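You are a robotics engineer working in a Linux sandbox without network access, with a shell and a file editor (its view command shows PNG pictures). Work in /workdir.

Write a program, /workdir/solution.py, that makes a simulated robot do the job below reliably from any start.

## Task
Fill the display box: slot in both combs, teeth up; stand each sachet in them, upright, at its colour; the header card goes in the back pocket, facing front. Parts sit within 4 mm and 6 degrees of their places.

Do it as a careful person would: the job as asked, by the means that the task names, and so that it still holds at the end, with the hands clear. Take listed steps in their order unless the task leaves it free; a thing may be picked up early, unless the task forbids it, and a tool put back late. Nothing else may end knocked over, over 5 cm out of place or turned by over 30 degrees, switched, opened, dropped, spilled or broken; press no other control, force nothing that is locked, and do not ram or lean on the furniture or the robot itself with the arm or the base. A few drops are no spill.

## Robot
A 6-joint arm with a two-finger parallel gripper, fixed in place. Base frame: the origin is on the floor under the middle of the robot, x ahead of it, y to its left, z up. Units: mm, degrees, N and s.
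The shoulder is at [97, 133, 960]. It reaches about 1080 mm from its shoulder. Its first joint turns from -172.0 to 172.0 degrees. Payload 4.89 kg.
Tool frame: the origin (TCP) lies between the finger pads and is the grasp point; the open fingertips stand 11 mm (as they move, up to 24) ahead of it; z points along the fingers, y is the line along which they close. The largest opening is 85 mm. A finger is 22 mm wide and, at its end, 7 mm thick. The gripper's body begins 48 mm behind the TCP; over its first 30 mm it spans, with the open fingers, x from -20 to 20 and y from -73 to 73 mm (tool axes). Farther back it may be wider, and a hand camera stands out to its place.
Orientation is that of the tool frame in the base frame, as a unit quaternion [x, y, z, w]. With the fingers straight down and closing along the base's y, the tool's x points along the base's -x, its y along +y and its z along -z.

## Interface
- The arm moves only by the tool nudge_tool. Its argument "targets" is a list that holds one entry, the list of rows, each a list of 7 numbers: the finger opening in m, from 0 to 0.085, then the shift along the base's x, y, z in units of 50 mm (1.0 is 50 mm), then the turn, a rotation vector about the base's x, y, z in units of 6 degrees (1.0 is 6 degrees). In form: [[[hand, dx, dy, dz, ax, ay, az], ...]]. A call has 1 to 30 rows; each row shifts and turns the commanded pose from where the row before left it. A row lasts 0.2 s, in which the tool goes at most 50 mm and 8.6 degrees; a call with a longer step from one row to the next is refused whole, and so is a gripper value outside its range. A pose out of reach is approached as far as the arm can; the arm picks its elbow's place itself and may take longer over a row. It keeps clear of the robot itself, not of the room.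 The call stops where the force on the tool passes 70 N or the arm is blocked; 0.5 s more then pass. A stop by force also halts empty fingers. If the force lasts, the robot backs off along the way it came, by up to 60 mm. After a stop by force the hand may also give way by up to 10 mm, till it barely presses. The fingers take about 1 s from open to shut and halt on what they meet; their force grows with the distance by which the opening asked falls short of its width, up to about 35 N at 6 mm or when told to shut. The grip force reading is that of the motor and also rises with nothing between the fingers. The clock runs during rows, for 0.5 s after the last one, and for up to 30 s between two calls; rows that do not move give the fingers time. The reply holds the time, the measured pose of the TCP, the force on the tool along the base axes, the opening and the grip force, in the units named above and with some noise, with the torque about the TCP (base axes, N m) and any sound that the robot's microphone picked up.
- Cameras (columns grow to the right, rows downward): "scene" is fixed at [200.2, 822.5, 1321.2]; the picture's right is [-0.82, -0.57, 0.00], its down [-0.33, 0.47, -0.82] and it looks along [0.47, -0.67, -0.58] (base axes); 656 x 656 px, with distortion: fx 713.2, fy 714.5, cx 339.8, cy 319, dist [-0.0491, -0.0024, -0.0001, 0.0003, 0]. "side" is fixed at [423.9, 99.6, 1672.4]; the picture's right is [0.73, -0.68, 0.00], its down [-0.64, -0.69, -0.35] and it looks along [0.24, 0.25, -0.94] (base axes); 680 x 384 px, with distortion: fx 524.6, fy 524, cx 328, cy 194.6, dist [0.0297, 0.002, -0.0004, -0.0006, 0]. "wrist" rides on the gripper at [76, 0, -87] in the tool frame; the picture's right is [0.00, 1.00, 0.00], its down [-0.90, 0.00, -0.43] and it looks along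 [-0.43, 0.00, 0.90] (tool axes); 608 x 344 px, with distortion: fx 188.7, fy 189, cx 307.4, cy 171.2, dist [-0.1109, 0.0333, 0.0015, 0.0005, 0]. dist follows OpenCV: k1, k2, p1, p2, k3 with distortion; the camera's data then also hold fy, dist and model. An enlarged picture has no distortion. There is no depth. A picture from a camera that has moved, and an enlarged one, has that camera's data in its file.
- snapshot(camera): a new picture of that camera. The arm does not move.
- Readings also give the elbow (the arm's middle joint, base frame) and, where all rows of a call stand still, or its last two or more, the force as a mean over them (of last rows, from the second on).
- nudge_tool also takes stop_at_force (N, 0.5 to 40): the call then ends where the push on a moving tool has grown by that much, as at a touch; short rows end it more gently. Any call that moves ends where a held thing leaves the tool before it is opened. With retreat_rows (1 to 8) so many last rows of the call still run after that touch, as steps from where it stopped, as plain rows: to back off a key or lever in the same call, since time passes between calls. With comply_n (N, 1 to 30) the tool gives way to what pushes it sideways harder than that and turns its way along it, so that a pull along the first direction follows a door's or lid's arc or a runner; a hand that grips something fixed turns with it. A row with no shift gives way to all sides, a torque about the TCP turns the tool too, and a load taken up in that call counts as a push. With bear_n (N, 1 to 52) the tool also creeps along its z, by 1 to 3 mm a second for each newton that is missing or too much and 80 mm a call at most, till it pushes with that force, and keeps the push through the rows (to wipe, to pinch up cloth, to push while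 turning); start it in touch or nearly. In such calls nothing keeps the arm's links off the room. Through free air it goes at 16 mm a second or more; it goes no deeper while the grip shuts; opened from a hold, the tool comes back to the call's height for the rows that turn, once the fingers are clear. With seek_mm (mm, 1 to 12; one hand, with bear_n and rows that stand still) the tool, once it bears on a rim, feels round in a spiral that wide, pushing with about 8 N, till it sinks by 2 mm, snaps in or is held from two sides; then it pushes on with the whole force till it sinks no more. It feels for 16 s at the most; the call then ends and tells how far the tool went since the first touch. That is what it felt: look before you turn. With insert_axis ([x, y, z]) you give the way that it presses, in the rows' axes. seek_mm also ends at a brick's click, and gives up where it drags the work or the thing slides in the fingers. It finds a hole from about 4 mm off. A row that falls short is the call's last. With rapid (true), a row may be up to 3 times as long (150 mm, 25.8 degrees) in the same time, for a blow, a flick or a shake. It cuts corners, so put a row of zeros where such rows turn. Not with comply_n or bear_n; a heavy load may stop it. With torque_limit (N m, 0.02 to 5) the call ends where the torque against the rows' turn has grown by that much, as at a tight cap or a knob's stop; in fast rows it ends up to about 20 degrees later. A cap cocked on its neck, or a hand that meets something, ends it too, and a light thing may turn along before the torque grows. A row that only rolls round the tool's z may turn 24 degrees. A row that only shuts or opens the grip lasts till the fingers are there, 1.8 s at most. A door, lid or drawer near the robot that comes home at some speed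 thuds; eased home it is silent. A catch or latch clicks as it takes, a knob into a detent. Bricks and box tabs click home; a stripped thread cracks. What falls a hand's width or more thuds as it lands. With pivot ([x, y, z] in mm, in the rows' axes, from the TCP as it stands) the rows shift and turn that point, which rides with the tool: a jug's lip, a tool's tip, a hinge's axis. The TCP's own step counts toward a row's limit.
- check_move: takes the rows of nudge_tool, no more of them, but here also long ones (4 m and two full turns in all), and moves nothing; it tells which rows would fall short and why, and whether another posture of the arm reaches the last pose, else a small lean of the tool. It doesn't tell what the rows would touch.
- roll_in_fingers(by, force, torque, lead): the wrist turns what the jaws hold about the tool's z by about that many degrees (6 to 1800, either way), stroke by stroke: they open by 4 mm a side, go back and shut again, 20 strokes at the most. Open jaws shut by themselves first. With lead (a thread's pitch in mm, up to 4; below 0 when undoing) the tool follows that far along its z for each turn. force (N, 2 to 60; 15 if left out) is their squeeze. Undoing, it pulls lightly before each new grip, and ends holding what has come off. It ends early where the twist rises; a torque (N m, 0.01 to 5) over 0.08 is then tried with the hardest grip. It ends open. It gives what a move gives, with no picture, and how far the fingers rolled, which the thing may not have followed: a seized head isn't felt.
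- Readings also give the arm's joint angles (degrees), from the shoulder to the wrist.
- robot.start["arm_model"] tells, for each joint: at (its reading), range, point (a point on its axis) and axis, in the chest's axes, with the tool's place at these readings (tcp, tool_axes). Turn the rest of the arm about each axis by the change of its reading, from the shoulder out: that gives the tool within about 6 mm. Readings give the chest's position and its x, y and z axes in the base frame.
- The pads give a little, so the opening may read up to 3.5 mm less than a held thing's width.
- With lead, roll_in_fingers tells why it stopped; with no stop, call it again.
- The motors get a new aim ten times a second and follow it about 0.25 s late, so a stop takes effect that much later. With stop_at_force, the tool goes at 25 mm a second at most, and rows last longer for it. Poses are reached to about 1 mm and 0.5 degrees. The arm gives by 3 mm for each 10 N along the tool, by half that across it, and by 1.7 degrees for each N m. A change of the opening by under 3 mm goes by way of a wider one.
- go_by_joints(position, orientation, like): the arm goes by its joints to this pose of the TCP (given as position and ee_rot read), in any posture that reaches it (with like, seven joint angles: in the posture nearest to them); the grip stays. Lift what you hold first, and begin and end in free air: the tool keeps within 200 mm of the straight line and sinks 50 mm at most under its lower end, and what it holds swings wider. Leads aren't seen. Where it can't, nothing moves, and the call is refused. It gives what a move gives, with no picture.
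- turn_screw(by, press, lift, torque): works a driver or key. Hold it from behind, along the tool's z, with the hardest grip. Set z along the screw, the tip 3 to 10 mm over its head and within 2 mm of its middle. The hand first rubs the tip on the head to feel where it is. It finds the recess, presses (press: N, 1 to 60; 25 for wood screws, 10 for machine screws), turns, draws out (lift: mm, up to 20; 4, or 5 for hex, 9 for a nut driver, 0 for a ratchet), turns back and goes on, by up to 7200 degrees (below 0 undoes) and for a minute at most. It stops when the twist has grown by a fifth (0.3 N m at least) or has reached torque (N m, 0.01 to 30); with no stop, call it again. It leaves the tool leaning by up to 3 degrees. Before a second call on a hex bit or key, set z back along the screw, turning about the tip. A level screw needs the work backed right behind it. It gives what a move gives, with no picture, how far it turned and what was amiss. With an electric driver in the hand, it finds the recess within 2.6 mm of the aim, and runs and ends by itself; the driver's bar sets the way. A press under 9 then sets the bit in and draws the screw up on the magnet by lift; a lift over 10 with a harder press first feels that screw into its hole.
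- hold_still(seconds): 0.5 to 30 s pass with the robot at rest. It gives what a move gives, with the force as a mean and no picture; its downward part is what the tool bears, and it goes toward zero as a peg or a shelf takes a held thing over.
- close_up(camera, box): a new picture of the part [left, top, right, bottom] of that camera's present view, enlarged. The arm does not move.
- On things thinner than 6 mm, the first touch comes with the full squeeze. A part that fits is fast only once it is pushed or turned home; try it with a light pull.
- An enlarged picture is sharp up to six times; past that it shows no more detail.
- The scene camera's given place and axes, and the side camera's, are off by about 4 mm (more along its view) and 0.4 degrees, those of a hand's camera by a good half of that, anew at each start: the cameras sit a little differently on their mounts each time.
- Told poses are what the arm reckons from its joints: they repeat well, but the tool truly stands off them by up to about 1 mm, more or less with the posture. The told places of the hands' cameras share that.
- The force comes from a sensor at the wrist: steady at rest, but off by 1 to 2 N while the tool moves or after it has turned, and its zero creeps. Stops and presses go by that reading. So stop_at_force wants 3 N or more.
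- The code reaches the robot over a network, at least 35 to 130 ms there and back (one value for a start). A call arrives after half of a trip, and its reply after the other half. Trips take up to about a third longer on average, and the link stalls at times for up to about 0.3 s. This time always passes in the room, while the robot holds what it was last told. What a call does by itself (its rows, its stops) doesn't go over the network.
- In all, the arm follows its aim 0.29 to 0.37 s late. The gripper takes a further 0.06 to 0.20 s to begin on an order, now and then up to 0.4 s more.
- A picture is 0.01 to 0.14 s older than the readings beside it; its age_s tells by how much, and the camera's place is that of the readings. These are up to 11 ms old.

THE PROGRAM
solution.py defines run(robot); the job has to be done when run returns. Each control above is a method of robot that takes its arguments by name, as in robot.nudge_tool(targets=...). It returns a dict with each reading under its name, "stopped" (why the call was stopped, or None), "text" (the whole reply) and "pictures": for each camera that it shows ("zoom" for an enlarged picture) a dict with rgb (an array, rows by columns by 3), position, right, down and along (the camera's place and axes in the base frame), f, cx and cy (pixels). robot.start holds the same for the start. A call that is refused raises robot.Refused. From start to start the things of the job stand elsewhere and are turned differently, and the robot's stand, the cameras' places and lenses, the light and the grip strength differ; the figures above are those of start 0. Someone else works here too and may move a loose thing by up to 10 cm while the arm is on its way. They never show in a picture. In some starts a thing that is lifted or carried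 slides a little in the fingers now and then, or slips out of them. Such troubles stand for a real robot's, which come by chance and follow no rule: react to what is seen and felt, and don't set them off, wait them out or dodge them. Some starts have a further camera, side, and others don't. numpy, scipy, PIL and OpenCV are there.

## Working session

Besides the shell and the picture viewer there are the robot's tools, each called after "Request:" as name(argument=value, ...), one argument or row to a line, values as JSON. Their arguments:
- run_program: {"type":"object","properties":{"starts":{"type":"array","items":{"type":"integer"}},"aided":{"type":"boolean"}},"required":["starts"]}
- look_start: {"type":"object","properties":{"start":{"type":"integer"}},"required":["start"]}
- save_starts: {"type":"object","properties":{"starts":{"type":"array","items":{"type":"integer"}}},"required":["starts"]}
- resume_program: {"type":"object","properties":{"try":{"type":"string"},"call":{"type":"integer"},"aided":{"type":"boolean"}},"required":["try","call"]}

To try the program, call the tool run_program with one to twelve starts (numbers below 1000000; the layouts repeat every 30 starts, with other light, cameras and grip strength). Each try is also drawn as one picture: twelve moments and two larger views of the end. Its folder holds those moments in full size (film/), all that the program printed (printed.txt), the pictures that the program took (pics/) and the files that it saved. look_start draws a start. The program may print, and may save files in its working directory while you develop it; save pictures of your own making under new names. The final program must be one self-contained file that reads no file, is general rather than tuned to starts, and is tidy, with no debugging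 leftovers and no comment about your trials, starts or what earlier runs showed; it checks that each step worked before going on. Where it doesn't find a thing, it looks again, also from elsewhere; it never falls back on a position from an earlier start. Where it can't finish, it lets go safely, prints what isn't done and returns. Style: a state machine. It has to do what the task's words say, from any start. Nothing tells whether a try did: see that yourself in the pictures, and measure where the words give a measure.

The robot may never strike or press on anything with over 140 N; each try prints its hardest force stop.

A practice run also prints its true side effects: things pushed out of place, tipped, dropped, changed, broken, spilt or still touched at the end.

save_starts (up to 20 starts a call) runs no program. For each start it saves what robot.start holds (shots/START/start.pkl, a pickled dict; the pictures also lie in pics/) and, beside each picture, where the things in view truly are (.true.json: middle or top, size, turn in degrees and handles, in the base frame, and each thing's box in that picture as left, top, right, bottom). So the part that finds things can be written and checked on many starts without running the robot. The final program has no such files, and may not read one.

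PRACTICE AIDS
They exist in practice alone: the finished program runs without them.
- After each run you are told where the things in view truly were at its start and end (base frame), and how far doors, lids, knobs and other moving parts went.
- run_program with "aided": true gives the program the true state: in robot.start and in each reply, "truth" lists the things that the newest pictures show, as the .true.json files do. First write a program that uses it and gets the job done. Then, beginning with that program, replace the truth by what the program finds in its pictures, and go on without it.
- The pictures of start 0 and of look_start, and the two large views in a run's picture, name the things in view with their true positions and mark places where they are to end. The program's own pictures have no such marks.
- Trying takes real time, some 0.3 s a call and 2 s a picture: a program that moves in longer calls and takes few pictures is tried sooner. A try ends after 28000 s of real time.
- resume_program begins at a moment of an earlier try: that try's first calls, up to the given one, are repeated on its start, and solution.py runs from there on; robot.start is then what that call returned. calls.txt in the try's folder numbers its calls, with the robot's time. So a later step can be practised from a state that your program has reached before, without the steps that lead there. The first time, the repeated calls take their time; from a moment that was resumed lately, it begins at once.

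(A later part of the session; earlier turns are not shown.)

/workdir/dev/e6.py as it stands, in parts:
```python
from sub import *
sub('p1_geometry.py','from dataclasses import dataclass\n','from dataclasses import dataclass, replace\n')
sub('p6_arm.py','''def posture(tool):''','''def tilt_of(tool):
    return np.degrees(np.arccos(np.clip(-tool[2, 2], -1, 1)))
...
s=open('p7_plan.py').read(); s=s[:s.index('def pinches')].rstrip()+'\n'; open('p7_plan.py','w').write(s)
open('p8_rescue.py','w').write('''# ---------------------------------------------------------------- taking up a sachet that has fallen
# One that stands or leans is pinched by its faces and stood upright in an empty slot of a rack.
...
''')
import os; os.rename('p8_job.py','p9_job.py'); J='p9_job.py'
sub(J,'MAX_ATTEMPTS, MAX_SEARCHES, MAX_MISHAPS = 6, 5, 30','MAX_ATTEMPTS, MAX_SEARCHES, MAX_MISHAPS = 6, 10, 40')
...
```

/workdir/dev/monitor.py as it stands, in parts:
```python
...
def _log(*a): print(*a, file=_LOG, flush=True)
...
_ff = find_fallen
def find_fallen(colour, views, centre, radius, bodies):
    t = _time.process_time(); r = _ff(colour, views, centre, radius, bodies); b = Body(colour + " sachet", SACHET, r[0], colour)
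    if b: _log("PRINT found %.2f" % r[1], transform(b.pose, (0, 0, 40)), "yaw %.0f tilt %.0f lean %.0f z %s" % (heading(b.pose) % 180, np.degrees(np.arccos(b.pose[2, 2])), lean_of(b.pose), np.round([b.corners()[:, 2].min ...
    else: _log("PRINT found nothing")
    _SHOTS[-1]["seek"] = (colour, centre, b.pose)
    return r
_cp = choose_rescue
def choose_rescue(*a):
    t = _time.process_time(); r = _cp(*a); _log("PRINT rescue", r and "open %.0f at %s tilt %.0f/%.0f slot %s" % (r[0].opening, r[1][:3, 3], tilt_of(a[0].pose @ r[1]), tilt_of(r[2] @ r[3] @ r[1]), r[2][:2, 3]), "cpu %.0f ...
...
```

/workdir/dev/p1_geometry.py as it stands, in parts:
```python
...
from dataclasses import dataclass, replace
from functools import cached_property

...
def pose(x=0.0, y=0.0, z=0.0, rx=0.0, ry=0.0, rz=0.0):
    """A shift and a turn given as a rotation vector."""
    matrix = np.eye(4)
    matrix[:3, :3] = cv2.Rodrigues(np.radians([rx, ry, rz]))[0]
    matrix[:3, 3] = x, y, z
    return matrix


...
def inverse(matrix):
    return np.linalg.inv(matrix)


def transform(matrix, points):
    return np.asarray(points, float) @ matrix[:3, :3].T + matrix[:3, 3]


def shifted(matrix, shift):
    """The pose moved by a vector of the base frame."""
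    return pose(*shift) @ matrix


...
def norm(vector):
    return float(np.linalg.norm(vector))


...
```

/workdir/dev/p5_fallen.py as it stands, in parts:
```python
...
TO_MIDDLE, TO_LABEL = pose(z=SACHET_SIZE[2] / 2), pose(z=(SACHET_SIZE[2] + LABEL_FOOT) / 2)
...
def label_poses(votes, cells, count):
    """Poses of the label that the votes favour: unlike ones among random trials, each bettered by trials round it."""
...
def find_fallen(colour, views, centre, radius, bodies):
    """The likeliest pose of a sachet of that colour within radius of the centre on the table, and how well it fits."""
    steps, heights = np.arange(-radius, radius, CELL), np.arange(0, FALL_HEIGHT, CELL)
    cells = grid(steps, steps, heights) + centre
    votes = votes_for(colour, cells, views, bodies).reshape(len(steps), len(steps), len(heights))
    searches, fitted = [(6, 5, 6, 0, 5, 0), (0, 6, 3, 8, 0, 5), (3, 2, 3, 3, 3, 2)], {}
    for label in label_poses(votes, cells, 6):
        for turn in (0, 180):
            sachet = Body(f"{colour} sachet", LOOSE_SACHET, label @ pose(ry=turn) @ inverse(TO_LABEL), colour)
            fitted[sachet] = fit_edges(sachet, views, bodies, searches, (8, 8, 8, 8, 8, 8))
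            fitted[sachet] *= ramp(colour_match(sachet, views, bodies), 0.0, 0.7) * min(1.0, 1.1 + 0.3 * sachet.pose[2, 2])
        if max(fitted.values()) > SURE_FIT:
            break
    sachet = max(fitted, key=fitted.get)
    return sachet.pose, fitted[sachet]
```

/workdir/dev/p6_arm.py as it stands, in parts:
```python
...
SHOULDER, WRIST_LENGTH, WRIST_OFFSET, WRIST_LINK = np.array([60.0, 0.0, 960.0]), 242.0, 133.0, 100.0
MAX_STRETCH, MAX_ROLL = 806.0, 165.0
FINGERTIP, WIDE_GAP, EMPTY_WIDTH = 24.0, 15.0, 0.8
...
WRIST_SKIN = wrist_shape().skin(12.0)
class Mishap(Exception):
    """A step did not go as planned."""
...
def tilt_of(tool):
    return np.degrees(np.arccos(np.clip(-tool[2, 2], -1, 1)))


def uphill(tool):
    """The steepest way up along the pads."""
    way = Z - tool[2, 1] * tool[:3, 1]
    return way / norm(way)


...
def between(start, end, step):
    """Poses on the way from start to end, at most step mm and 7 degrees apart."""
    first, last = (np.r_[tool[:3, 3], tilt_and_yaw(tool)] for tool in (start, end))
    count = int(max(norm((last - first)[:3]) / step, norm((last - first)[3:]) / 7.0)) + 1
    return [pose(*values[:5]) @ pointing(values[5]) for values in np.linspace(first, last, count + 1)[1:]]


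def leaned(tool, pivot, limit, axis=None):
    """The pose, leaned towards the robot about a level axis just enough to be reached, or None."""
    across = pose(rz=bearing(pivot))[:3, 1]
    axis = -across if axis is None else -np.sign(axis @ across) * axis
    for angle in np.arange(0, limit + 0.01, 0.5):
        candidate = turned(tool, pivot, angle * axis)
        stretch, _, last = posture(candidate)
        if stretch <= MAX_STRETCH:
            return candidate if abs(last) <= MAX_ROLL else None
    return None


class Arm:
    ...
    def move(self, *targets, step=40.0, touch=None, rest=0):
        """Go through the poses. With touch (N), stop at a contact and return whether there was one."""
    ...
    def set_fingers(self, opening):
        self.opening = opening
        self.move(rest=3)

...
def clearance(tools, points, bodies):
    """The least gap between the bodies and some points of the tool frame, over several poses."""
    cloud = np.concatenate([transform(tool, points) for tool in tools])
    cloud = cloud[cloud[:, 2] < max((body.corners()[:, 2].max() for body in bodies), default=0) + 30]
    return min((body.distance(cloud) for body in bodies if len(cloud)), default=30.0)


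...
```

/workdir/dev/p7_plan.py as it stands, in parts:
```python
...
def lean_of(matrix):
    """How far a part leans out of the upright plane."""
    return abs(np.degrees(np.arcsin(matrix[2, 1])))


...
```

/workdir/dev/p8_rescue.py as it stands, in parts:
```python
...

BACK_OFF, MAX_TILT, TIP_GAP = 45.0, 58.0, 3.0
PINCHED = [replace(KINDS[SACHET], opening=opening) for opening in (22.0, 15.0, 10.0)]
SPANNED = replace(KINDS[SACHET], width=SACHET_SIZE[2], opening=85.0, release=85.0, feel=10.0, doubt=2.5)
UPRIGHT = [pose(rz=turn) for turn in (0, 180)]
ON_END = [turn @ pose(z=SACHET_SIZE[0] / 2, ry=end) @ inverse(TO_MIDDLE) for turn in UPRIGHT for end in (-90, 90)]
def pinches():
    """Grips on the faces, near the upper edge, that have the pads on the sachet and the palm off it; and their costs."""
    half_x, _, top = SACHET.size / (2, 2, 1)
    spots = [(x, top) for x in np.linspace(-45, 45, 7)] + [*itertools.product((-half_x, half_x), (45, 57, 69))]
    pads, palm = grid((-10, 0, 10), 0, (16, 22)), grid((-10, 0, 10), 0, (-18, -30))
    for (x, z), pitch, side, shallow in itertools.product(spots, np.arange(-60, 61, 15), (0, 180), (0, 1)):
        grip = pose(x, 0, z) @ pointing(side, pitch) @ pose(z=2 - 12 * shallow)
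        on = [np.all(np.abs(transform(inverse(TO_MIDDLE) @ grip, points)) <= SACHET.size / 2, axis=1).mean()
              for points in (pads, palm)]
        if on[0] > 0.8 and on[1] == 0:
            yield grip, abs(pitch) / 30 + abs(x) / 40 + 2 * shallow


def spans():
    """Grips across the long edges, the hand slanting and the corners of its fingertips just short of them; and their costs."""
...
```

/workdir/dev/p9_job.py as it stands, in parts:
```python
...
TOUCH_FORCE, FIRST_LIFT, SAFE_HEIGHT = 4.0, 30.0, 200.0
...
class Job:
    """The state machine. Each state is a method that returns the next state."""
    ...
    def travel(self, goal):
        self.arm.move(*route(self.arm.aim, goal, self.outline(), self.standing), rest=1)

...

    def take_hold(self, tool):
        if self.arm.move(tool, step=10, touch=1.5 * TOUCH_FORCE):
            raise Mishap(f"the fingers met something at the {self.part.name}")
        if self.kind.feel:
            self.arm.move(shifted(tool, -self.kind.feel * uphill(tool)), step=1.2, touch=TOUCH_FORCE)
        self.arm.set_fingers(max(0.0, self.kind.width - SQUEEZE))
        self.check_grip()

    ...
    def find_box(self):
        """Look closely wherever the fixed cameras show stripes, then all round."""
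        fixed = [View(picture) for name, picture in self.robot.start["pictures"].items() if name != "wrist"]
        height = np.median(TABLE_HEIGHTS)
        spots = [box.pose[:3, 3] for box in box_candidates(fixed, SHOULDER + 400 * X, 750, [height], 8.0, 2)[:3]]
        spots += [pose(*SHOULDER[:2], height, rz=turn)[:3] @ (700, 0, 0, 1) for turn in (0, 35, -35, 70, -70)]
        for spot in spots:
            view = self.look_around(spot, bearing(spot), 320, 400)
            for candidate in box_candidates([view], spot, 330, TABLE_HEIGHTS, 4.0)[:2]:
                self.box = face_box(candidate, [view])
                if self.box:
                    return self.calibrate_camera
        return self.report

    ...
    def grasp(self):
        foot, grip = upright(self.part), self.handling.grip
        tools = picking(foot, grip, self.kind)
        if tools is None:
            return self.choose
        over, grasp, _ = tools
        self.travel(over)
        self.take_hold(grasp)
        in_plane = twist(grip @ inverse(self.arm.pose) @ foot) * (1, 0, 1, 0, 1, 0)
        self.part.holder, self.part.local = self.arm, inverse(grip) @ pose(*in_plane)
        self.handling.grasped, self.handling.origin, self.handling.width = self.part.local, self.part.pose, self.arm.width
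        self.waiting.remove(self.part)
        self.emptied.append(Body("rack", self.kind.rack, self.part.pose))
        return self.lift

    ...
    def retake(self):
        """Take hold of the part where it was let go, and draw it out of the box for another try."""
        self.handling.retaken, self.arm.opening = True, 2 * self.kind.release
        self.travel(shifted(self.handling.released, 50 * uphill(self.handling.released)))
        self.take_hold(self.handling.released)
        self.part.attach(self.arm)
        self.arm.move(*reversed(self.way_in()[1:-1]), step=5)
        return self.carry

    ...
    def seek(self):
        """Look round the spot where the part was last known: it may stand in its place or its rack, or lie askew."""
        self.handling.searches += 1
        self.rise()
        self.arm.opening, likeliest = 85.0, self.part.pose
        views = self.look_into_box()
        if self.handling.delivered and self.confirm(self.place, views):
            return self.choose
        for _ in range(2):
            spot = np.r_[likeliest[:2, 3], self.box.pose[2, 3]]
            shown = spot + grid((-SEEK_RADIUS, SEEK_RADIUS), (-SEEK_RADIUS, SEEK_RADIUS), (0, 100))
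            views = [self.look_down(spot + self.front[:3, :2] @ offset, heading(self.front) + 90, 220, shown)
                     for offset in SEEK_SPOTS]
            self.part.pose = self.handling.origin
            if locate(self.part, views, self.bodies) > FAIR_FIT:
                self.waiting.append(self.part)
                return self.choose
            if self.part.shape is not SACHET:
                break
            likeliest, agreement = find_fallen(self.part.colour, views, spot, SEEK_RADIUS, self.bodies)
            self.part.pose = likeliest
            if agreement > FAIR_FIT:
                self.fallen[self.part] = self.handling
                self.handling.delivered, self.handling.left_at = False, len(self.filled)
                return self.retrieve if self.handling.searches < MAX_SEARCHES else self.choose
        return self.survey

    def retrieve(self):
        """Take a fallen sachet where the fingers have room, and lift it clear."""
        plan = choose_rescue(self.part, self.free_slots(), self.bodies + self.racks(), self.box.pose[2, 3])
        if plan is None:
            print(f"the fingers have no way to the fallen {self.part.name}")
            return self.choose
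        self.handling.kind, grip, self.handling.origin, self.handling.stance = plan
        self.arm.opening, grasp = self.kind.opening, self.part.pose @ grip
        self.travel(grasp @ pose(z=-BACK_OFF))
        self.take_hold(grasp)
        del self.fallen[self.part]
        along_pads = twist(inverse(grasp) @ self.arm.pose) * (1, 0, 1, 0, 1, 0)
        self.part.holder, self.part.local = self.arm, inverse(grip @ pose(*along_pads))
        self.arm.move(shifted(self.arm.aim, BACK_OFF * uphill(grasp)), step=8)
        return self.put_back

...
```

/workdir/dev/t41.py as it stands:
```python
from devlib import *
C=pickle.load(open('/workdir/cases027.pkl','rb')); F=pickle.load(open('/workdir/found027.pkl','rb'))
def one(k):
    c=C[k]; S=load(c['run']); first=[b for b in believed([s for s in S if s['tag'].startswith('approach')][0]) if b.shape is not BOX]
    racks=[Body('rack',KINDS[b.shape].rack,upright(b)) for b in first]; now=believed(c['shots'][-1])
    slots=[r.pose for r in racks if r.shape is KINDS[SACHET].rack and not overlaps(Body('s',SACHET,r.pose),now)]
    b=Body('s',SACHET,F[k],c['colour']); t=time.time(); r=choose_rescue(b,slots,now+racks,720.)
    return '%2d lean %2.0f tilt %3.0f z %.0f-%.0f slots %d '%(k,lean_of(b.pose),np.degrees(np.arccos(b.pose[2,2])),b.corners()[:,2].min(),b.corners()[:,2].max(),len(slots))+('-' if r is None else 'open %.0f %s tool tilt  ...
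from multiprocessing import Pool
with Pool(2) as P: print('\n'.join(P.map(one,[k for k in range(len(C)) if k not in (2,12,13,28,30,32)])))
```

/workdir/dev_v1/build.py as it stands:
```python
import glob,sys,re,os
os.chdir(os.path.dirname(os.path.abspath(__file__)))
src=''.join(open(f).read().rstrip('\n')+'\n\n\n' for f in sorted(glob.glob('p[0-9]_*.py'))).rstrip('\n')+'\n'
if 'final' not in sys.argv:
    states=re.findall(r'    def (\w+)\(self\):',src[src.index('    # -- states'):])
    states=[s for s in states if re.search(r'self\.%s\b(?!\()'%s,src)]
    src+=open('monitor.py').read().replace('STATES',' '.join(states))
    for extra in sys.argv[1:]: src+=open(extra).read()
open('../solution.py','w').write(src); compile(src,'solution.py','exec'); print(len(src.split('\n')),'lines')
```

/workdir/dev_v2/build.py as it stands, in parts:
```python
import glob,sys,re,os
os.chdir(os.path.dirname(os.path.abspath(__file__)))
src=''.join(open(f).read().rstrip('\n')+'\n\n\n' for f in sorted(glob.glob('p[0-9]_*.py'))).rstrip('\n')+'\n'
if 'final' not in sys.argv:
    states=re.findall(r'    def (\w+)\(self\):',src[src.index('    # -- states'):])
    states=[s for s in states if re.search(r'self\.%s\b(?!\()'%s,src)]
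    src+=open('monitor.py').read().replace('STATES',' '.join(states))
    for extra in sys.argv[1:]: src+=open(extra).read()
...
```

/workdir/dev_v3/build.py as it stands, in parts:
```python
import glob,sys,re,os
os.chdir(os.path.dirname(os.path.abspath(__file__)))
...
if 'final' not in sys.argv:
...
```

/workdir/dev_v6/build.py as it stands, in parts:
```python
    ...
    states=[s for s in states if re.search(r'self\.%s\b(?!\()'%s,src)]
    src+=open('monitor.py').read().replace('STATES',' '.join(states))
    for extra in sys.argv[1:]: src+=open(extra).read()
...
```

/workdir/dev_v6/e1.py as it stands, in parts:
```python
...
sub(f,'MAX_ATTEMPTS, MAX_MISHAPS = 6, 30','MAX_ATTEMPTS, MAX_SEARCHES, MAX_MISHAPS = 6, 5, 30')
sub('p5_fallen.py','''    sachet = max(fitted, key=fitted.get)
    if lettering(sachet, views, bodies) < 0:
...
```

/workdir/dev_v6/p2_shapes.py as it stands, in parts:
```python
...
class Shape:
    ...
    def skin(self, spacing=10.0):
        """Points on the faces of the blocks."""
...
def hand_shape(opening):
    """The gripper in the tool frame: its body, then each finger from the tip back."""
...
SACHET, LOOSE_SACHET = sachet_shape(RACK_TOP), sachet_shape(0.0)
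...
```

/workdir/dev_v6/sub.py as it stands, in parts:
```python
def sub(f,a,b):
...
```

```bash
cd /workdir/dev; cat > e7.py <<'E'
from sub import *
J='p9_job.py'; R='p8_rescue.py'
sub('p1_geometry.py','import cached_property','import cache, cached_property')
sub('p6_arm.py','MAX_STRETCH, MAX_ROLL = 806.0, 165.0','MIN_REACH, MAX_STRETCH, MAX_ROLL = 400.0, 806.0, 165.0')
sub('p6_arm.py','''            return candidate if abs(last) <= MAX_ROLL else None''','''            return candidate if abs(last) <= MAX_ROLL and norm((candidate[:3, 3] - SHOULDER)[:2]) > MIN_REACH else None''')
sub('p5_fallen.py','''def find_fallen(colour, views, centre, radius, bodies):
    """The likeliest pose of a sachet of that colour within radius of the centre on the table, and how well it fits."""''','''def find_fallen(colour, guess, views, centre, radius, bodies):
    """The likeliest pose of a sachet, at the guess or within radius of the centre on the table, and how well it fits."""''')
sub('p5_fallen.py','in label_poses(votes, cells, 6):','in itertools.chain([guess @ TO_LABEL], label_poses(votes, cells, 6)):')
sub(R,'BACK_OFF, MAX_TILT, TIP_GAP = 45.0, 58.0, 3.0','BACK_OFF, MAX_TILT, TIP_GAP, LYING = 45.0, 58.0, 3.0, 45.0')
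sub(R,'doubt=2.5','doubt=3.5')
sub(R,'np.arange(-60, 61, 15)','np.arange(-45, 46, 15)')
between(R,'def choose_rescue','    return None\n','''@cache
def hand_points(kind):
    return np.r_[WRIST_SKIN, hand_shape(kind.opening).skin(7.0), hand_shape(kind.width - 2).skin(7.0)]


def way_to(grasp):
    """The tool poses on the way to a fallen sachet."""
    back = grasp @ pose(z=-BACK_OFF)
    return shifted(back, BACK_OFF * Z), back, grasp @ pose(z=-BACK_OFF / 2), grasp


def choose_rescue(sachet, slots, bodies, table):
    """The best kind of hold, grip, slot and stance in it for a fallen sachet, or None."""
    def room(tools, kind):
        grasp, hand = tools[-1], hand_points(kind)
        reached = [*tools, shifted(grasp, 2 * BACK_OFF * Z)]
        if tilt_of(grasp) > MAX_TILT or any(leaned(tool, tool[:3, 3], 0) is None for tool in reached):
            return 0.0
        return min(clearance(tools, hand, others), transform(grasp, hand)[:, 2].min() - table)

    def takings(matrix, kind, grips):
        for grip, cost in grips:
            gap = room(way_to(matrix @ grip), kind)
            if gap > 0:
                yield cost + tilt_of(matrix @ grip) / 15 + 40 / kind.opening - min(gap, 5.0), kind, grip

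    others, by_faces = [body for body in bodies if body is not sachet], list(pinches())
    options = [option for kind in PINCHED for option in takings(sachet.pose, kind, by_faces)]
    if lean_of(sachet.pose) > LYING:
        options += takings(sachet.pose, SPANNED, spans())
    for _, kind, grip in sorted(options, key=lambda option: option[0]):
        stands = [(room([slot @ stance @ grip], kind), slot, stance)
                  for slot, stance in itertools.product(slots, ON_END if kind is SPANNED else UPRIGHT)]
        for gap, slot, stance in sorted(stands, key=lambda stand: -stand[0]):
            if gap > 2.0 and (kind is not SPANNED or any(takings(slot @ stance, PINCHED[1], by_faces))):
                return kind, grip, slot, stance
''')
sub(J,'''    def take_hold(self, tool):
        if self.arm.move(tool, step=10, touch=1.5 * TOUCH_FORCE):
            raise Mishap(f"the fingers met something at the {self.part.name}")
        if self.kind.feel:
            self.arm.move(shifted(tool, -self.kind.feel * uphill(tool)), step=1.2, touch=TOUCH_FORCE)
''','''    def take_hold(self, over, *way):
        """Go to the first pose, feel the way through the others and shut the fingers."""
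        self.travel(over)
        if self.arm.move(*way, step=10, touch=1.5 * TOUCH_FORCE):
            raise Mishap(f"the fingers met something at the {self.part.name}")
        if self.kind.feel:
            self.arm.move(shifted(way[-1], -self.kind.feel * uphill(way[-1])), step=1.2, touch=TOUCH_FORCE)
''')
sub(J,'''        over, grasp, _ = tools
        self.travel(over)
        self.take_hold(grasp)
''','''        self.take_hold(*tools[:2])
''')
sub(J,'''        self.travel(shifted(self.handling.released, 50 * uphill(self.handling.released)))
        self.take_hold(self.handling.released)
''','''        self.take_hold(shifted(self.handling.released, 50 * uphill(self.handling.released)), self.handling.released)
''')
sub(J,'''        self.travel(grasp @ pose(z=-BACK_OFF))
        self.take_hold(grasp)
''','''        self.take_hold(*way_to(grasp))
''')
sub(J,'''            spot = np.r_[likeliest[:2, 3], self.box.pose[2, 3]]
''','''            away = (likeliest[:3, 3] - SHOULDER)[:2]
            spot = np.r_[SHOULDER[:2] + away * max(1.0, (MIN_REACH + 200) / norm(away)), self.box.pose[2, 3]]
''')
sub(J,'find_fallen(self.part.colour, views','find_fallen(self.part.colour, likeliest, views')
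sub(J,'for turn in (0, 35, -35, 70, -70)]','for turn in (0, 35, 70, 0, -35, -70)]')
sub('monitor.py','''def find_fallen(colour, views, centre, radius, bodies):
    t = _time.process_time(); r = _ff(colour, views,''','''def find_fallen(colour, guess, views, centre, radius, bodies):
    t = _time.process_time(); r = _ff(colour, guess, views,''')
E
python3 e7.py && python3 build.py && time python3 t41.py | cut -c1-100 | paste - - | cut -c1-200
```

```text
1817 lines
 0 lean 63 tilt  63 z 765-806 slots 3 - 3s	 1 lean 75 tilt 105 z 764-791 slots 4 open 85 [-37.  18.  40.] tool tilt 38/55 3s
 3 lean 75 tilt 105 z 766-792 slots 6 - 2s	 4 lean 89 tilt  90 z 766-774 slots 1 open 85 [ 37. -18.  40.] tool tilt 36/55 3s
 5 lean 71 tilt  96 z 736-785 slots 3 open 85 [-37.  18.  40.] tool tilt 18/55 4s	 6 lean 12 tilt  55 z 724-862 slots 4 open 22 [56.  0. 56.] tool tilt 15/45 0s
 7 lean  3 tilt  22 z 732-849 slots 5 open 22 [-1.  0. 78.] tool tilt 9/30 2s	 8 lean 88 tilt  91 z 764-775 slots 1 open 85 [  3. -18.  40.] tool tilt 37/55 4s
 9 lean 41 tilt  41 z 759-823 slots 4 - 5s	10 lean 51 tilt  52 z 752-822 slots 6 open 22 [-65.   0.  52.] tool tilt 57/45 7s
11 lean 14 tilt  14 z 748-828 slots 1 open 22 [ 0. -0. 90.] tool tilt 14/0 2s	14 lean 61 tilt  61 z 745-789 slots 8 open 85 [40. 19. 40.] tool tilt 52/45 2s
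15 lean  3 tilt  18 z 731-842 slots 1 open 22 [-1.  0. 78.] tool tilt 4/15 3s	16 lean  8 tilt 172 z 721-801 slots 5 - 0s
17 lean 46 tilt  89 z 737-822 slots 7 open 85 [-0. 19. 40.] tool tilt 1/45 2s	18 lean 17 tilt  19 z 752-847 slots 1 open 15 [-1.  0. 78.] tool tilt 18/15 3s
19 lean 20 tilt  20 z 765-847 slots 4 open 22 [44.  0. 78.] tool tilt 24/15 2s	20 lean  0 tilt  90 z 725-840 slots 4 open 22 [ 1.  0. 79.] tool tilt 45/45 2s
21 lean 89 tilt  89 z 737-743 slots 5 - 4s	22 lean 55 tilt  55 z 766-817 slots 8 open 85 [-40. -19.  40.] tool tilt 55/45 5s
23 lean 17 tilt  26 z 724-835 slots 1 open 22 [-1.  0. 78.] tool tilt 17/15 2s	24 lean 89 tilt  90 z 766-773 slots 3 - 2s
25 lean 74 tilt  90 z 733-770 slots 6 open 85 [-17. -18.  40.] tool tilt 19/55 3s	26 lean 89 tilt  90 z 736-743 slots 1 open 85 [-17. -18.  40.] tool tilt 35/55 6s
27 lean 30 tilt  30 z 773-845 slots 4 open 22 [-0.  0. 90.] tool tilt 30/0 3s	29 lean 89 tilt  91 z 766-774 slots 6 - 2s
31 lean 89 tilt  90 z 772-778 slots 7 open 85 [-40. -19.  40.] tool tilt 45/45 2s	33 lean 21 tilt  21 z 762-839 slots 7 open 22 [-0.  0. 90.] tool tilt 21/0 3s
34 lean 89 tilt  89 z 766-774 slots 1 open 85 [-37.  18.  40.] tool tilt 36/55 3s	35 lean 88 tilt  92 z 765-776 slots 2 open 85 [ 37. -18.  40.] tool tilt 36/55 2s
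36 lean 77 tilt  95 z 737-773 slots 6 open 85 [ -3. -18.  40.] tool tilt 47/55 3s	
real	1m5.816s
user	1m56.378s
sys	0m4.076s
```

```bash
cd /workdir/dev; cat > x_lift.py <<'E'

# ---- experiment: let sachets fall over their racks
DROP_AT = (0, 2, 4, 6)
_dropped, _carries = set(), [0]
_carry0 = Job.carry
def _carry(self):
    if self.part.shape is SACHET and self.place not in _dropped:
        _dropped.add(self.place); _carries[0] += 1
        r = np.random.default_rng(int(abs(self.box.pose[0, 3]) * 1000) + _carries[0])
        if (_carries[0] - 1 + int(self.box.pose[1, 3])) % 2 == 0:
            foot = self.handling.origin @ pose(0, r.choice([-1, 1]) * r.uniform(2, 5), r.uniform(35, 80), r.uniform(-2, 2), r.uniform(-4, 4), r.uniform(-2, 2))
            self.arm.move(foot @ inverse(self.part.local), step=15)
            self.arm.set_fingers(12.0); self.arm.move(shifted(self.arm.aim, 30 * Z)); self.arm.set_fingers(0.0)
            seen = {}
            for cam in ("scene", "wrist"):
                for t in self.robot.r.snapshot(camera=cam)["truth"]:
                    if t["name"].endswith(" sachet") and (t.get("tilt", 9) > 6 or min(abs(t["centre"][2] - 764), abs(t["centre"][2] - 776)) > 1): seen[tuple(t["centre"])] = t
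            for t in seen.values(): _log("FALLEN", {k: v for k, v in t.items() if k != "box"})
            raise Mishap("dropped")
    return _carry0(self)
_carry.__name__ = "carry"; Job.carry = _carry
E
python3 build.py x_lift.py; cp -r /workdir/dev /workdir/dev_v7
```

```text
1838 lines
```

Request:
run_program(
  starts=[31,34,37,40,44,48,51,56],
  aided=true,
)

```text
start 31: the program ran to its end; ended at 846 s after 452 calls; force stops 0; side effects: none; picture: runs/030_start31/film.png
truly, at the start (base frame, mm): display box middle [833.0, 387.0, 748.0], turned -47.0 degrees; card comb middle [701.0, 253.0, 745.0], turned -44.0 degrees; card comb middle [726.0, 279.0, 745.0], turned -44.0 degrees; mint sachet middle [841.0, 158.0, 764.0], turned 51.0 degrees; mint sachet middle [570.0, 445.0, 764.0], turned 43.0 degrees; mint sachet middle [913.0, 100.0, 764.0], turned 51.0 degrees; chamomile sachet middle [612.0, 400.0, 764.0], turned 43.0 degrees; chamomile sachet middle [889.0, 119.0, 764.0], turned 51.0 degrees; chamomile sachet middle [548.0, 467.0, 764.0], turned 43.0 degrees; hibiscus sachet middle [865.0, 139.0, 764.0], turned 51.0 degrees; hibiscus sachet middle [591.0, 422.0, 764.0], turned 43.0 degrees; hibiscus sachet middle [633.0, 377.0, 764.0], turned 43.0 degrees; header card middle [641.0, 526.0, 791.0], turned -63.0 degrees
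truly, at the end (base frame, mm): display box middle [827.0, 391.0, 748.0], turned -47.0 degrees; card comb middle [846.0, 408.0, 745.0], turned -47.0 degrees; card comb middle [802.0, 368.0, 745.0], turned -47.0 degrees; mint sachet middle [795.0, 420.0, 776.0], turned 43.0 degrees; mint sachet middle [782.0, 435.0, 776.0], turned 43.0 degrees; mint sachet middle [766.0, 452.0, 776.0], turned 43.0 degrees; chamomile sachet middle [824.0, 389.0, 776.0], turned 43.0 degrees; chamomile sachet middle [809.0, 405.0, 776.0], turned 43.0 degrees; chamomile sachet middle [514.0, 510.0, 723.0], turned 42.0 degrees; hibiscus sachet middle [853.0, 357.0, 776.0], turned 43.0 degrees; hibiscus sachet middle [868.0, 341.0, 776.0], turned 43.0 degrees; hibiscus sachet middle [668.0, 339.0, 737.0], turned 43.0 degrees; header card middle [872.0, 434.0, 791.0], turned -47.0 degrees; comb rack middle [712.0, 269.0, 728.0], turned 46.0 degrees; sachet rack middle [877.0, 128.0, 734.0], turned -39.0 degrees; crimping iron plug middle [1135.0, 350.0, 764.0], turned -135.0 degrees
truly, parts that move: crimping iron jaw turns from 16 (shut) to 0 (open) degrees: 16 at the start, 16 to 16 on the way, 16 at the end

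start 34: the program ran to its end; ended at 973 s after 544 calls; force stops 0; side effects: none; picture: runs/030_start34/film.png
truly, at the start (base frame, mm): display box middle [824.0, 370.0, 748.0], turned -44.0 degrees; card comb middle [705.0, 274.0, 745.0], turned -43.0 degrees; card comb middle [729.0, 300.0, 745.0], turned -43.0 degrees; mint sachet middle [898.0, 223.0, 764.0], turned 56.0 degrees; mint sachet middle [557.0, 454.0, 764.0], turned 56.0 degrees; mint sachet middle [976.0, 172.0, 764.0], turned 56.0 degrees; chamomile sachet middle [608.0, 420.0, 764.0], turned 56.0 degrees; chamomile sachet middle [950.0, 189.0, 764.0], turned 56.0 degrees; chamomile sachet middle [531.0, 472.0, 764.0], turned 56.0 degrees; hibiscus sachet middle [924.0, 206.0, 764.0], turned 56.0 degrees; hibiscus sachet middle [583.0, 437.0, 764.0], turned 56.0 degrees; hibiscus sachet middle [634.0, 402.0, 764.0], turned 56.0 degrees; header card middle [653.0, 539.0, 791.0], turned -22.0 degrees; sachet rack middle [583.0, 437.0, 734.0], turned -34.0 degrees; comb rack middle [717.0, 287.0, 728.0], turned 47.0 degrees
truly, at the end (base frame, mm): display box middle [820.0, 373.0, 748.0], turned -44.0 degrees; card comb middle [838.0, 391.0, 745.0], turned -44.0 degrees; card comb middle [796.0, 348.0, 745.0], turned -44.0 degrees; mint sachet middle [786.0, 400.0, 776.0], turned 46.0 degrees; mint sachet middle [755.0, 430.0, 776.0], turned 46.0 degrees; mint sachet middle [770.0, 415.0, 776.0], turned 46.0 degrees; chamomile sachet middle [833.0, 355.0, 776.0], turned 46.0 degrees; chamomile sachet middle [802.0, 384.0, 776.0], turned 46.0 degrees; chamomile sachet middle [817.0, 371.0, 776.0], turned 46.0 degrees; hibiscus sachet middle [848.0, 340.0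, 776.0], turned 46.0 degrees; hibiscus sachet middle [863.0, 325.0, 776.0], turned 46.0 degrees; hibiscus sachet middle [489.0, 493.0, 723.0], turned -125.0 degrees; header card middle [863.0, 418.0, 791.0], turned -44.0 degrees; comb rack middle [717.0, 287.0, 728.0], turned 47.0 degrees; crimping iron cord middle [914.0, 575.0, 729.0]; sachet rack middle [942.0, 194.0, 734.0], turned -33.0 degrees
truly, parts that move: crimping iron jaw turns from 16 (shut) to 0 (open) degrees: 16 at the start, 16 to 16 on the way, 16 at the end

start 37: the program ran to its end; ended at 2467 s after 1323 calls; force stops 0; side effects: db sachet6 on the floor; picture: runs/030_start37/film.png
truly, at the start (base frame, mm): display box middle [725.0, 357.0, 748.0], turned -47.0 degrees; card comb middle [605.0, 261.0, 745.0], turned -50.0 degrees; card comb middle [633.0, 284.0, 745.0], turned -50.0 degrees; mint sachet middle [762.0, 155.0, 764.0], turned 60.0 degrees; mint sachet middle [473.0, 478.0, 764.0], turned 48.0 degrees; mint sachet middle [842.0, 108.0, 764.0], turned 60.0 degrees; chamomile sachet middle [519.0, 436.0, 764.0], turned 48.0 degrees; chamomile sachet middle [815.0, 124.0, 764.0], turned 60.0 degrees; chamomile sachet middle [451.0, 499.0, 764.0], turned 48.0 degrees; hibiscus sachet middle [789.0, 140.0, 764.0], turned 60.0 degrees; hibiscus sachet middle [496.0, 457.0, 764.0], turned 48.0 degrees; hibiscus sachet middle [542.0, 415.0, 764.0], turned 48.0 degrees; header card middle [581.0, 504.0, 791.0], turned -45.0 degrees; sachet rack middle [496.0, 457.0, 734.0], turned -42.0 degrees
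truly, at the end (base frame, mm): display box middle [721.0, 361.0, 748.0], turned -46.0 degrees; card comb middle [740.0, 378.0, 745.0], turned -46.0 degrees; card comb middle [696.0, 337.0, 745.0], turned -46.0 degrees; mint sachet middle [688.0, 390.0, 776.0], turned -136.0 degrees; mint sachet middle [658.0, 421.0, 776.0], turned 44.0 degrees; mint sachet middle [674.0, 405.0, 776.0], turned 43.0 degrees; chamomile sachet middle [719.0, 359.0, 776.0], turned 43.0 degrees; chamomile sachet middle [703.0, 374.0, 776.0], turned 43.0 degrees; chamomile sachet middle [455.0, 503.0, 767.0], turned 48.0 degrees; hibiscus sachet middle [1086.0, 144.0, 3.0], turned -19.0 degrees; hibiscus sachet middle [477.0, 474.0, 776.0], turned 48.0 degrees; hibiscus sachet middle [747.0, 327.0, 776.0], turned 43.0 degrees; header card middle [764.0, 403.0, 791.0], turned -47.0 degrees; comb rack middle [619.0, 273.0, 728.0], turned 40.0 degrees; sachet rack middle [807.0, 128.0, 734.0], turned -30.0 degrees; crimping iron plug middle [1029.0, 315.0, 764.0], turned -135.0 degrees
truly, parts that move: crimping iron jaw turns from 16 (shut) to 0 (open) degrees: 16 at the start, 16 to 16 on the way, 16 at the end

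start 40: the program ran to its end; ended at 1315 s after 754 calls; force stops 0; side effects: none; picture: runs/030_start40/film.png
truly, at the start (base frame, mm): display box middle [694.0, 459.0, 748.0], turned -46.0 degrees; card comb middle [589.0, 328.0, 745.0], turned -42.0 degrees; card comb middle [613.0, 355.0, 745.0], turned -42.0 degrees; mint sachet middle [719.0, 257.0, 764.0], turned 61.0 degrees; mint sachet middle [416.0, 524.0, 764.0], turned 64.0 degrees; mint sachet middle [801.0, 212.0, 764.0], turned 61.0 degrees; chamomile sachet middle [472.0, 497.0, 764.0], turned 64.0 degrees; chamomile sachet middle [774.0, 227.0, 764.0], turned 61.0 degrees; chamomile sachet middle [388.0, 537.0, 764.0], turned 64.0 degrees; hibiscus sachet middle [746.0, 242.0, 764.0], turned 61.0 degrees; hibiscus sachet middle [444.0, 511.0, 764.0], turned 64.0 degrees; hibiscus sachet middle [500.0, 484.0, 764.0], turned 64.0 degrees; header card middle [559.0, 633.0, 791.0], turned -34.0 degrees; comb rack middle [601.0, 342.0, 728.0], turned 48.0 degrees; sachet rack middle [444.0, 511.0, 734.0], turned -26.0 degrees; sachet rack middle [760.0, 234.0, 734.0], turned -29.0 degrees
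truly, at the end (base frame, mm): display box middle [711.0, 437.0, 748.0], turned -44.0 degrees; card comb middle [729.0, 455.0, 745.0], turned -44.0 degrees; card comb middle [687.0, 412.0, 745.0], turned -44.0 degrees; mint sachet middle [662.0, 476.0, 776.0], turned 45.0 degrees; mint sachet middle [647.0, 492.0, 776.0], turned 45.0 degrees; mint sachet middle [677.0, 464.0, 776.0], turned 45.0 degrees; chamomile sachet middle [725.0, 418.0, 776.0], turned 45.0 degrees; chamomile sachet middle [694.0, 448.0, 776.0], turned 45.0 degrees; chamomile sachet middle [710.0, 433.0, 776.0], turned 45.0 degrees; hibiscus sachet middle [739.0, 405.0, 776.0], turned 45.0 degrees; hibiscus sachet middle [747.0, 385.0, 793.0], turned -44.0 degrees; hibiscus sachet middle [526.0, 474.0, 740.0], turned 66.0 degrees; header card middle [555.0, 634.0, 791.0], turned -34.0 degrees; sachet rack middle [760.0, 234.0, 734.0], turned -29.0 degrees; comb rack middle [600.0, 341.0, 728.0], turned 48.0 degrees; crimping iron cord middle [773.0, 645.0, 729.0]
truly, parts that move: crimping iron jaw turns from 16 (shut) to 0 (open) degrees: 16 at the start, 16 to 16 on the way, 16 at the end

start 44: the program ran to its end; ended at 958 s after 540 calls; force stops 0; side effects: db sachet4 on the floor; db sachet8 on the floor; picture: runs/030_start44/film.png
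truly, at the start (base frame, mm): display box middle [729.0, 407.0, 748.0], turned -43.0 degrees; card comb middle [605.0, 300.0, 745.0], turned -52.0 degrees; card comb middle [633.0, 322.0, 745.0], turned -52.0 degrees; mint sachet middle [761.0, 222.0, 764.0], turned 31.0 degrees; mint sachet middle [468.0, 489.0, 764.0], turned 59.0 degrees; mint sachet middle [808.0, 142.0, 764.0], turned 31.0 degrees; chamomile sachet middle [521.0, 457.0, 764.0], turned 59.0 degrees; chamomile sachet middle [792.0, 168.0, 764.0], turned 31.0 degrees; chamomile sachet middle [441.0, 505.0, 764.0], turned 59.0 degrees; hibiscus sachet middle [776.0, 195.0, 764.0], turned 31.0 degrees; hibiscus sachet middle [494.0, 473.0, 764.0], turned 59.0 degrees; hibiscus sachet middle [547.0, 441.0, 764.0], turned 59.0 degrees; header card middle [547.0, 611.0, 791.0], turned -12.0 degrees; comb rack middle [619.0, 311.0, 728.0], turned 38.0 degrees; sachet rack middle [784.0, 182.0, 734.0], turned -59.0 degrees
truly, at the end (base frame, mm): display box middle [725.0, 411.0, 748.0], turned -44.0 degrees; card comb middle [743.0, 430.0, 745.0], turned -44.0 degrees; card comb middle [701.0, 386.0, 745.0], turned -44.0 degrees; mint sachet middle [691.0, 439.0, 776.0], turned 46.0 degrees; mint sachet middle [675.0, 453.0, 776.0], turned -134.0 degrees; mint sachet middle [662.0, 467.0, 776.0], turned 46.0 degrees; chamomile sachet middle [706.0, 423.0, 776.0], turned 46.0 degrees; chamomile sachet middle [868.0, 138.0, 3.0], turned -52.0 degrees; chamomile sachet middle [722.0, 409.0, 776.0], turned 46.0 degrees; hibiscus sachet middle [766.0, 362.0, 776.0], turned 46.0 degrees; hibiscus sachet middle [752.0, 379.0, 776.0], turned 46.0 degrees; hibiscus sachet middle [834.0, -144.0, 3.0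], turned 117.0 degrees; header card middle [766.0, 456.0, 791.0], turned -44.0 degrees; comb rack middle [619.0, 311.0, 728.0], turned 38.0 degrees; sachet rack middle [785.0, 179.0, 734.0], turned -60.0 degrees; crimping iron plug middle [1029.0, 386.0, 764.0], turned -135.0 degrees
truly, parts that move: crimping iron jaw turns from 16 (shut) to 0 (open) degrees: 16 at the start, 16 to 16 on the way, 16 at the end

start 48: the program ran to its end; ended at 1061 s after 623 calls; force stops 0; side effects: none; picture: runs/030_start48/film.png
truly, at the start (base frame, mm): display box middle [799.0, 488.0, 748.0], turned -45.0 degrees; card comb middle [697.0, 371.0, 745.0], turned -34.0 degrees; card comb middle [718.0, 401.0, 745.0], turned -34.0 degrees; mint sachet middle [851.0, 299.0, 764.0], turned 52.0 degrees; mint sachet middle [541.0, 646.0, 764.0], turned 36.0 degrees; mint sachet middle [925.0, 242.0, 764.0], turned 52.0 degrees; chamomile sachet middle [578.0, 596.0, 764.0], turned 36.0 degrees; chamomile sachet middle [900.0, 261.0, 764.0], turned 52.0 degrees; chamomile sachet middle [523.0, 672.0, 764.0], turned 36.0 degrees; hibiscus sachet middle [876.0, 280.0, 764.0], turned 52.0 degrees; hibiscus sachet middle [560.0, 621.0, 764.0], turned 36.0 degrees; hibiscus sachet middle [596.0, 571.0, 764.0], turned 36.0 degrees; header card middle [687.0, 681.0, 791.0], turned -50.0 degrees
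truly, at the end (base frame, mm): display box middle [805.0, 486.0, 748.0], turned -44.0 degrees; card comb middle [823.0, 505.0, 745.0], turned -44.0 degrees; card comb middle [781.0, 461.0, 745.0], turned -44.0 degrees; mint sachet middle [755.0, 528.0, 776.0], turned 46.0 degrees; mint sachet middle [740.0, 543.0, 776.0], turned 46.0 degrees; mint sachet middle [771.0, 513.0, 776.0], turned 46.0 degrees; chamomile sachet middle [802.0, 484.0, 776.0], turned 46.0 degrees; chamomile sachet middle [817.0, 468.0, 776.0], turned 46.0 degrees; chamomile sachet middle [786.0, 498.0, 776.0], turned 46.0 degrees; hibiscus sachet middle [833.0, 453.0, 776.0], turned 46.0 degrees; hibiscus sachet middle [848.0, 438.0, 776.0], turned 46.0 degrees; hibiscus sachet middle [631.0, 524.0, 723.0], turned 42.0 degrees; header card middle [687.0, 682.0, 791.0], turned -51.0 degrees; comb rack middle [707.0, 386.0, 728.0], turned 55.0 degrees; sachet rack middle [890.0, 270.0, 734.0], turned -38.0 degrees; crimping iron plug middle [1100.0, 456.0, 764.0], turned -135.0 degrees
truly, parts that move: crimping iron jaw turns from 16 (shut) to 0 (open) degrees: 16 at the start, 16 to 16 on the way, 16 at the end

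start 51: the program ran to its end; ended at 827 s after 485 calls; force stops 0; side effects: db sachet2 on the floor; picture: runs/030_start51/film.png
truly, at the start (base frame, mm): display box middle [841.0, 364.0, 748.0], turned -47.0 degrees; card comb middle [690.0, 299.0, 745.0], turned -56.0 degrees; card comb middle [720.0, 319.0, 745.0], turned -56.0 degrees; mint sachet middle [865.0, 178.0, 764.0], turned 57.0 degrees; mint sachet middle [602.0, 546.0, 764.0], turned 30.0 degrees; mint sachet middle [943.0, 127.0, 764.0], turned 57.0 degrees; chamomile sachet middle [633.0, 492.0, 764.0], turned 30.0 degrees; chamomile sachet middle [917.0, 144.0, 764.0], turned 57.0 degrees; chamomile sachet middle [587.0, 572.0, 764.0], turned 30.0 degrees; hibiscus sachet middle [891.0, 161.0, 764.0], turned 57.0 degrees; hibiscus sachet middle [618.0, 519.0, 764.0], turned 30.0 degrees; hibiscus sachet middle [649.0, 465.0, 764.0], turned 30.0 degrees; header card middle [742.0, 549.0, 791.0], turned -35.0 degrees; sachet rack middle [618.0, 519.0, 734.0], turned -60.0 degrees
truly, at the end (base frame, mm): display box middle [837.0, 367.0, 748.0], turned -47.0 degrees; card comb middle [856.0, 385.0, 745.0], turned -47.0 degrees; card comb middle [812.0, 344.0, 745.0], turned -47.0 degrees; mint sachet middle [775.0, 428.0, 776.0], turned 43.0 degrees; mint sachet middle [790.0, 412.0, 776.0], turned 43.0 degrees; mint sachet middle [944.0, -90.0, 3.0], turned 15.0 degrees; chamomile sachet middle [850.0, 349.0, 776.0], turned 43.0 degrees; chamomile sachet middle [834.0, 365.0, 776.0], turned 43.0 degrees; chamomile sachet middle [819.0, 381.0, 776.0], turned 43.0 degrees; hibiscus sachet middle [892.0, 302.0, 776.0], turned 43.0 degrees; hibiscus sachet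 middle [878.0, 318.0, 776.0], turned 43.0 degrees; hibiscus sachet middle [863.0, 334.0, 776.0], turned 43.0 degrees; header card middle [882.0, 410.0, 791.0], turned -47.0 degrees; sachet rack middle [904.0, 152.0, 734.0], turned -33.0 degrees; comb rack middle [705.0, 309.0, 728.0], turned 34.0 degrees; crimping iron plug middle [1135.0, 350.0, 764.0], turned -135.0 degrees
truly, parts that move: crimping iron jaw turns from 16 (shut) to 0 (open) degrees: 16 at the start, 16 to 16 on the way, 16 at the end

start 56: the program ran to its end; ended at 1030 s after 570 calls; force stops 0; side effects: none; picture: runs/030_start56/film.png
truly, at the start (base frame, mm): display box middle [756.0, 371.0, 748.0], turned -37.0 degrees; card comb middle [704.0, 211.0, 745.0], turned -42.0 degrees; card comb middle [728.0, 238.0, 745.0], turned -42.0 degrees; mint sachet middle [865.0, 257.0, 764.0], turned 30.0 degrees; mint sachet middle [530.0, 515.0, 764.0], turned 32.0 degrees; mint sachet middle [911.0, 176.0, 764.0], turned 30.0 degrees; chamomile sachet middle [562.0, 462.0, 764.0], turned 32.0 degrees; chamomile sachet middle [896.0, 203.0, 764.0], turned 30.0 degrees; chamomile sachet middle [514.0, 542.0, 764.0], turned 32.0 degrees; hibiscus sachet middle [880.0, 230.0, 764.0], turned 30.0 degrees; hibiscus sachet middle [546.0, 489.0, 764.0], turned 32.0 degrees; hibiscus sachet middle [579.0, 436.0, 764.0], turned 32.0 degrees; header card middle [644.0, 564.0, 791.0], turned -59.0 degrees; sachet rack middle [546.0, 489.0, 734.0], turned -58.0 degrees
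truly, at the end (base frame, mm): display box middle [751.0, 375.0, 748.0], turned -37.0 degrees; card comb middle [767.0, 395.0, 745.0], turned -37.0 degrees; card comb middle [731.0, 348.0, 745.0], turned -37.0 degrees; mint sachet middle [681.0, 424.0, 776.0], turned 53.0 degrees; mint sachet middle [715.0, 398.0, 776.0], turned 53.0 degrees; mint sachet middle [698.0, 411.0, 776.0], turned 53.0 degrees; chamomile sachet middle [749.0, 372.0, 776.0], turned 53.0 degrees; chamomile sachet middle [766.0, 359.0, 776.0], turned 53.0 degrees; chamomile sachet middle [732.0, 385.0, 776.0], turned 53.0 degrees; hibiscus sachet middle [784.0, 347.0, 776.0], turned 53.0 degrees; hibiscus sachet middle [565.0, 461.0, 764.0], turned 28.0 degrees; hibiscus sachet middle [581.0, 432.0, 770.0], turned 28.0 degrees; header card middle [788.0, 425.0, 791.0], turned -37.0 degrees; sachet rack middle [888.0, 216.0, 734.0], turned -60.0 degrees; comb rack middle [716.0, 224.0, 728.0], turned 48.0 degrees; crimping iron plug middle [1064.0, 350.0, 764.0], turned -135.0 degrees
truly, parts that move: crimping iron jaw turns from 16 (shut) to 0 (open) degrees: 16 at the start, 16 to 16 on the way, 16 at the end
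```

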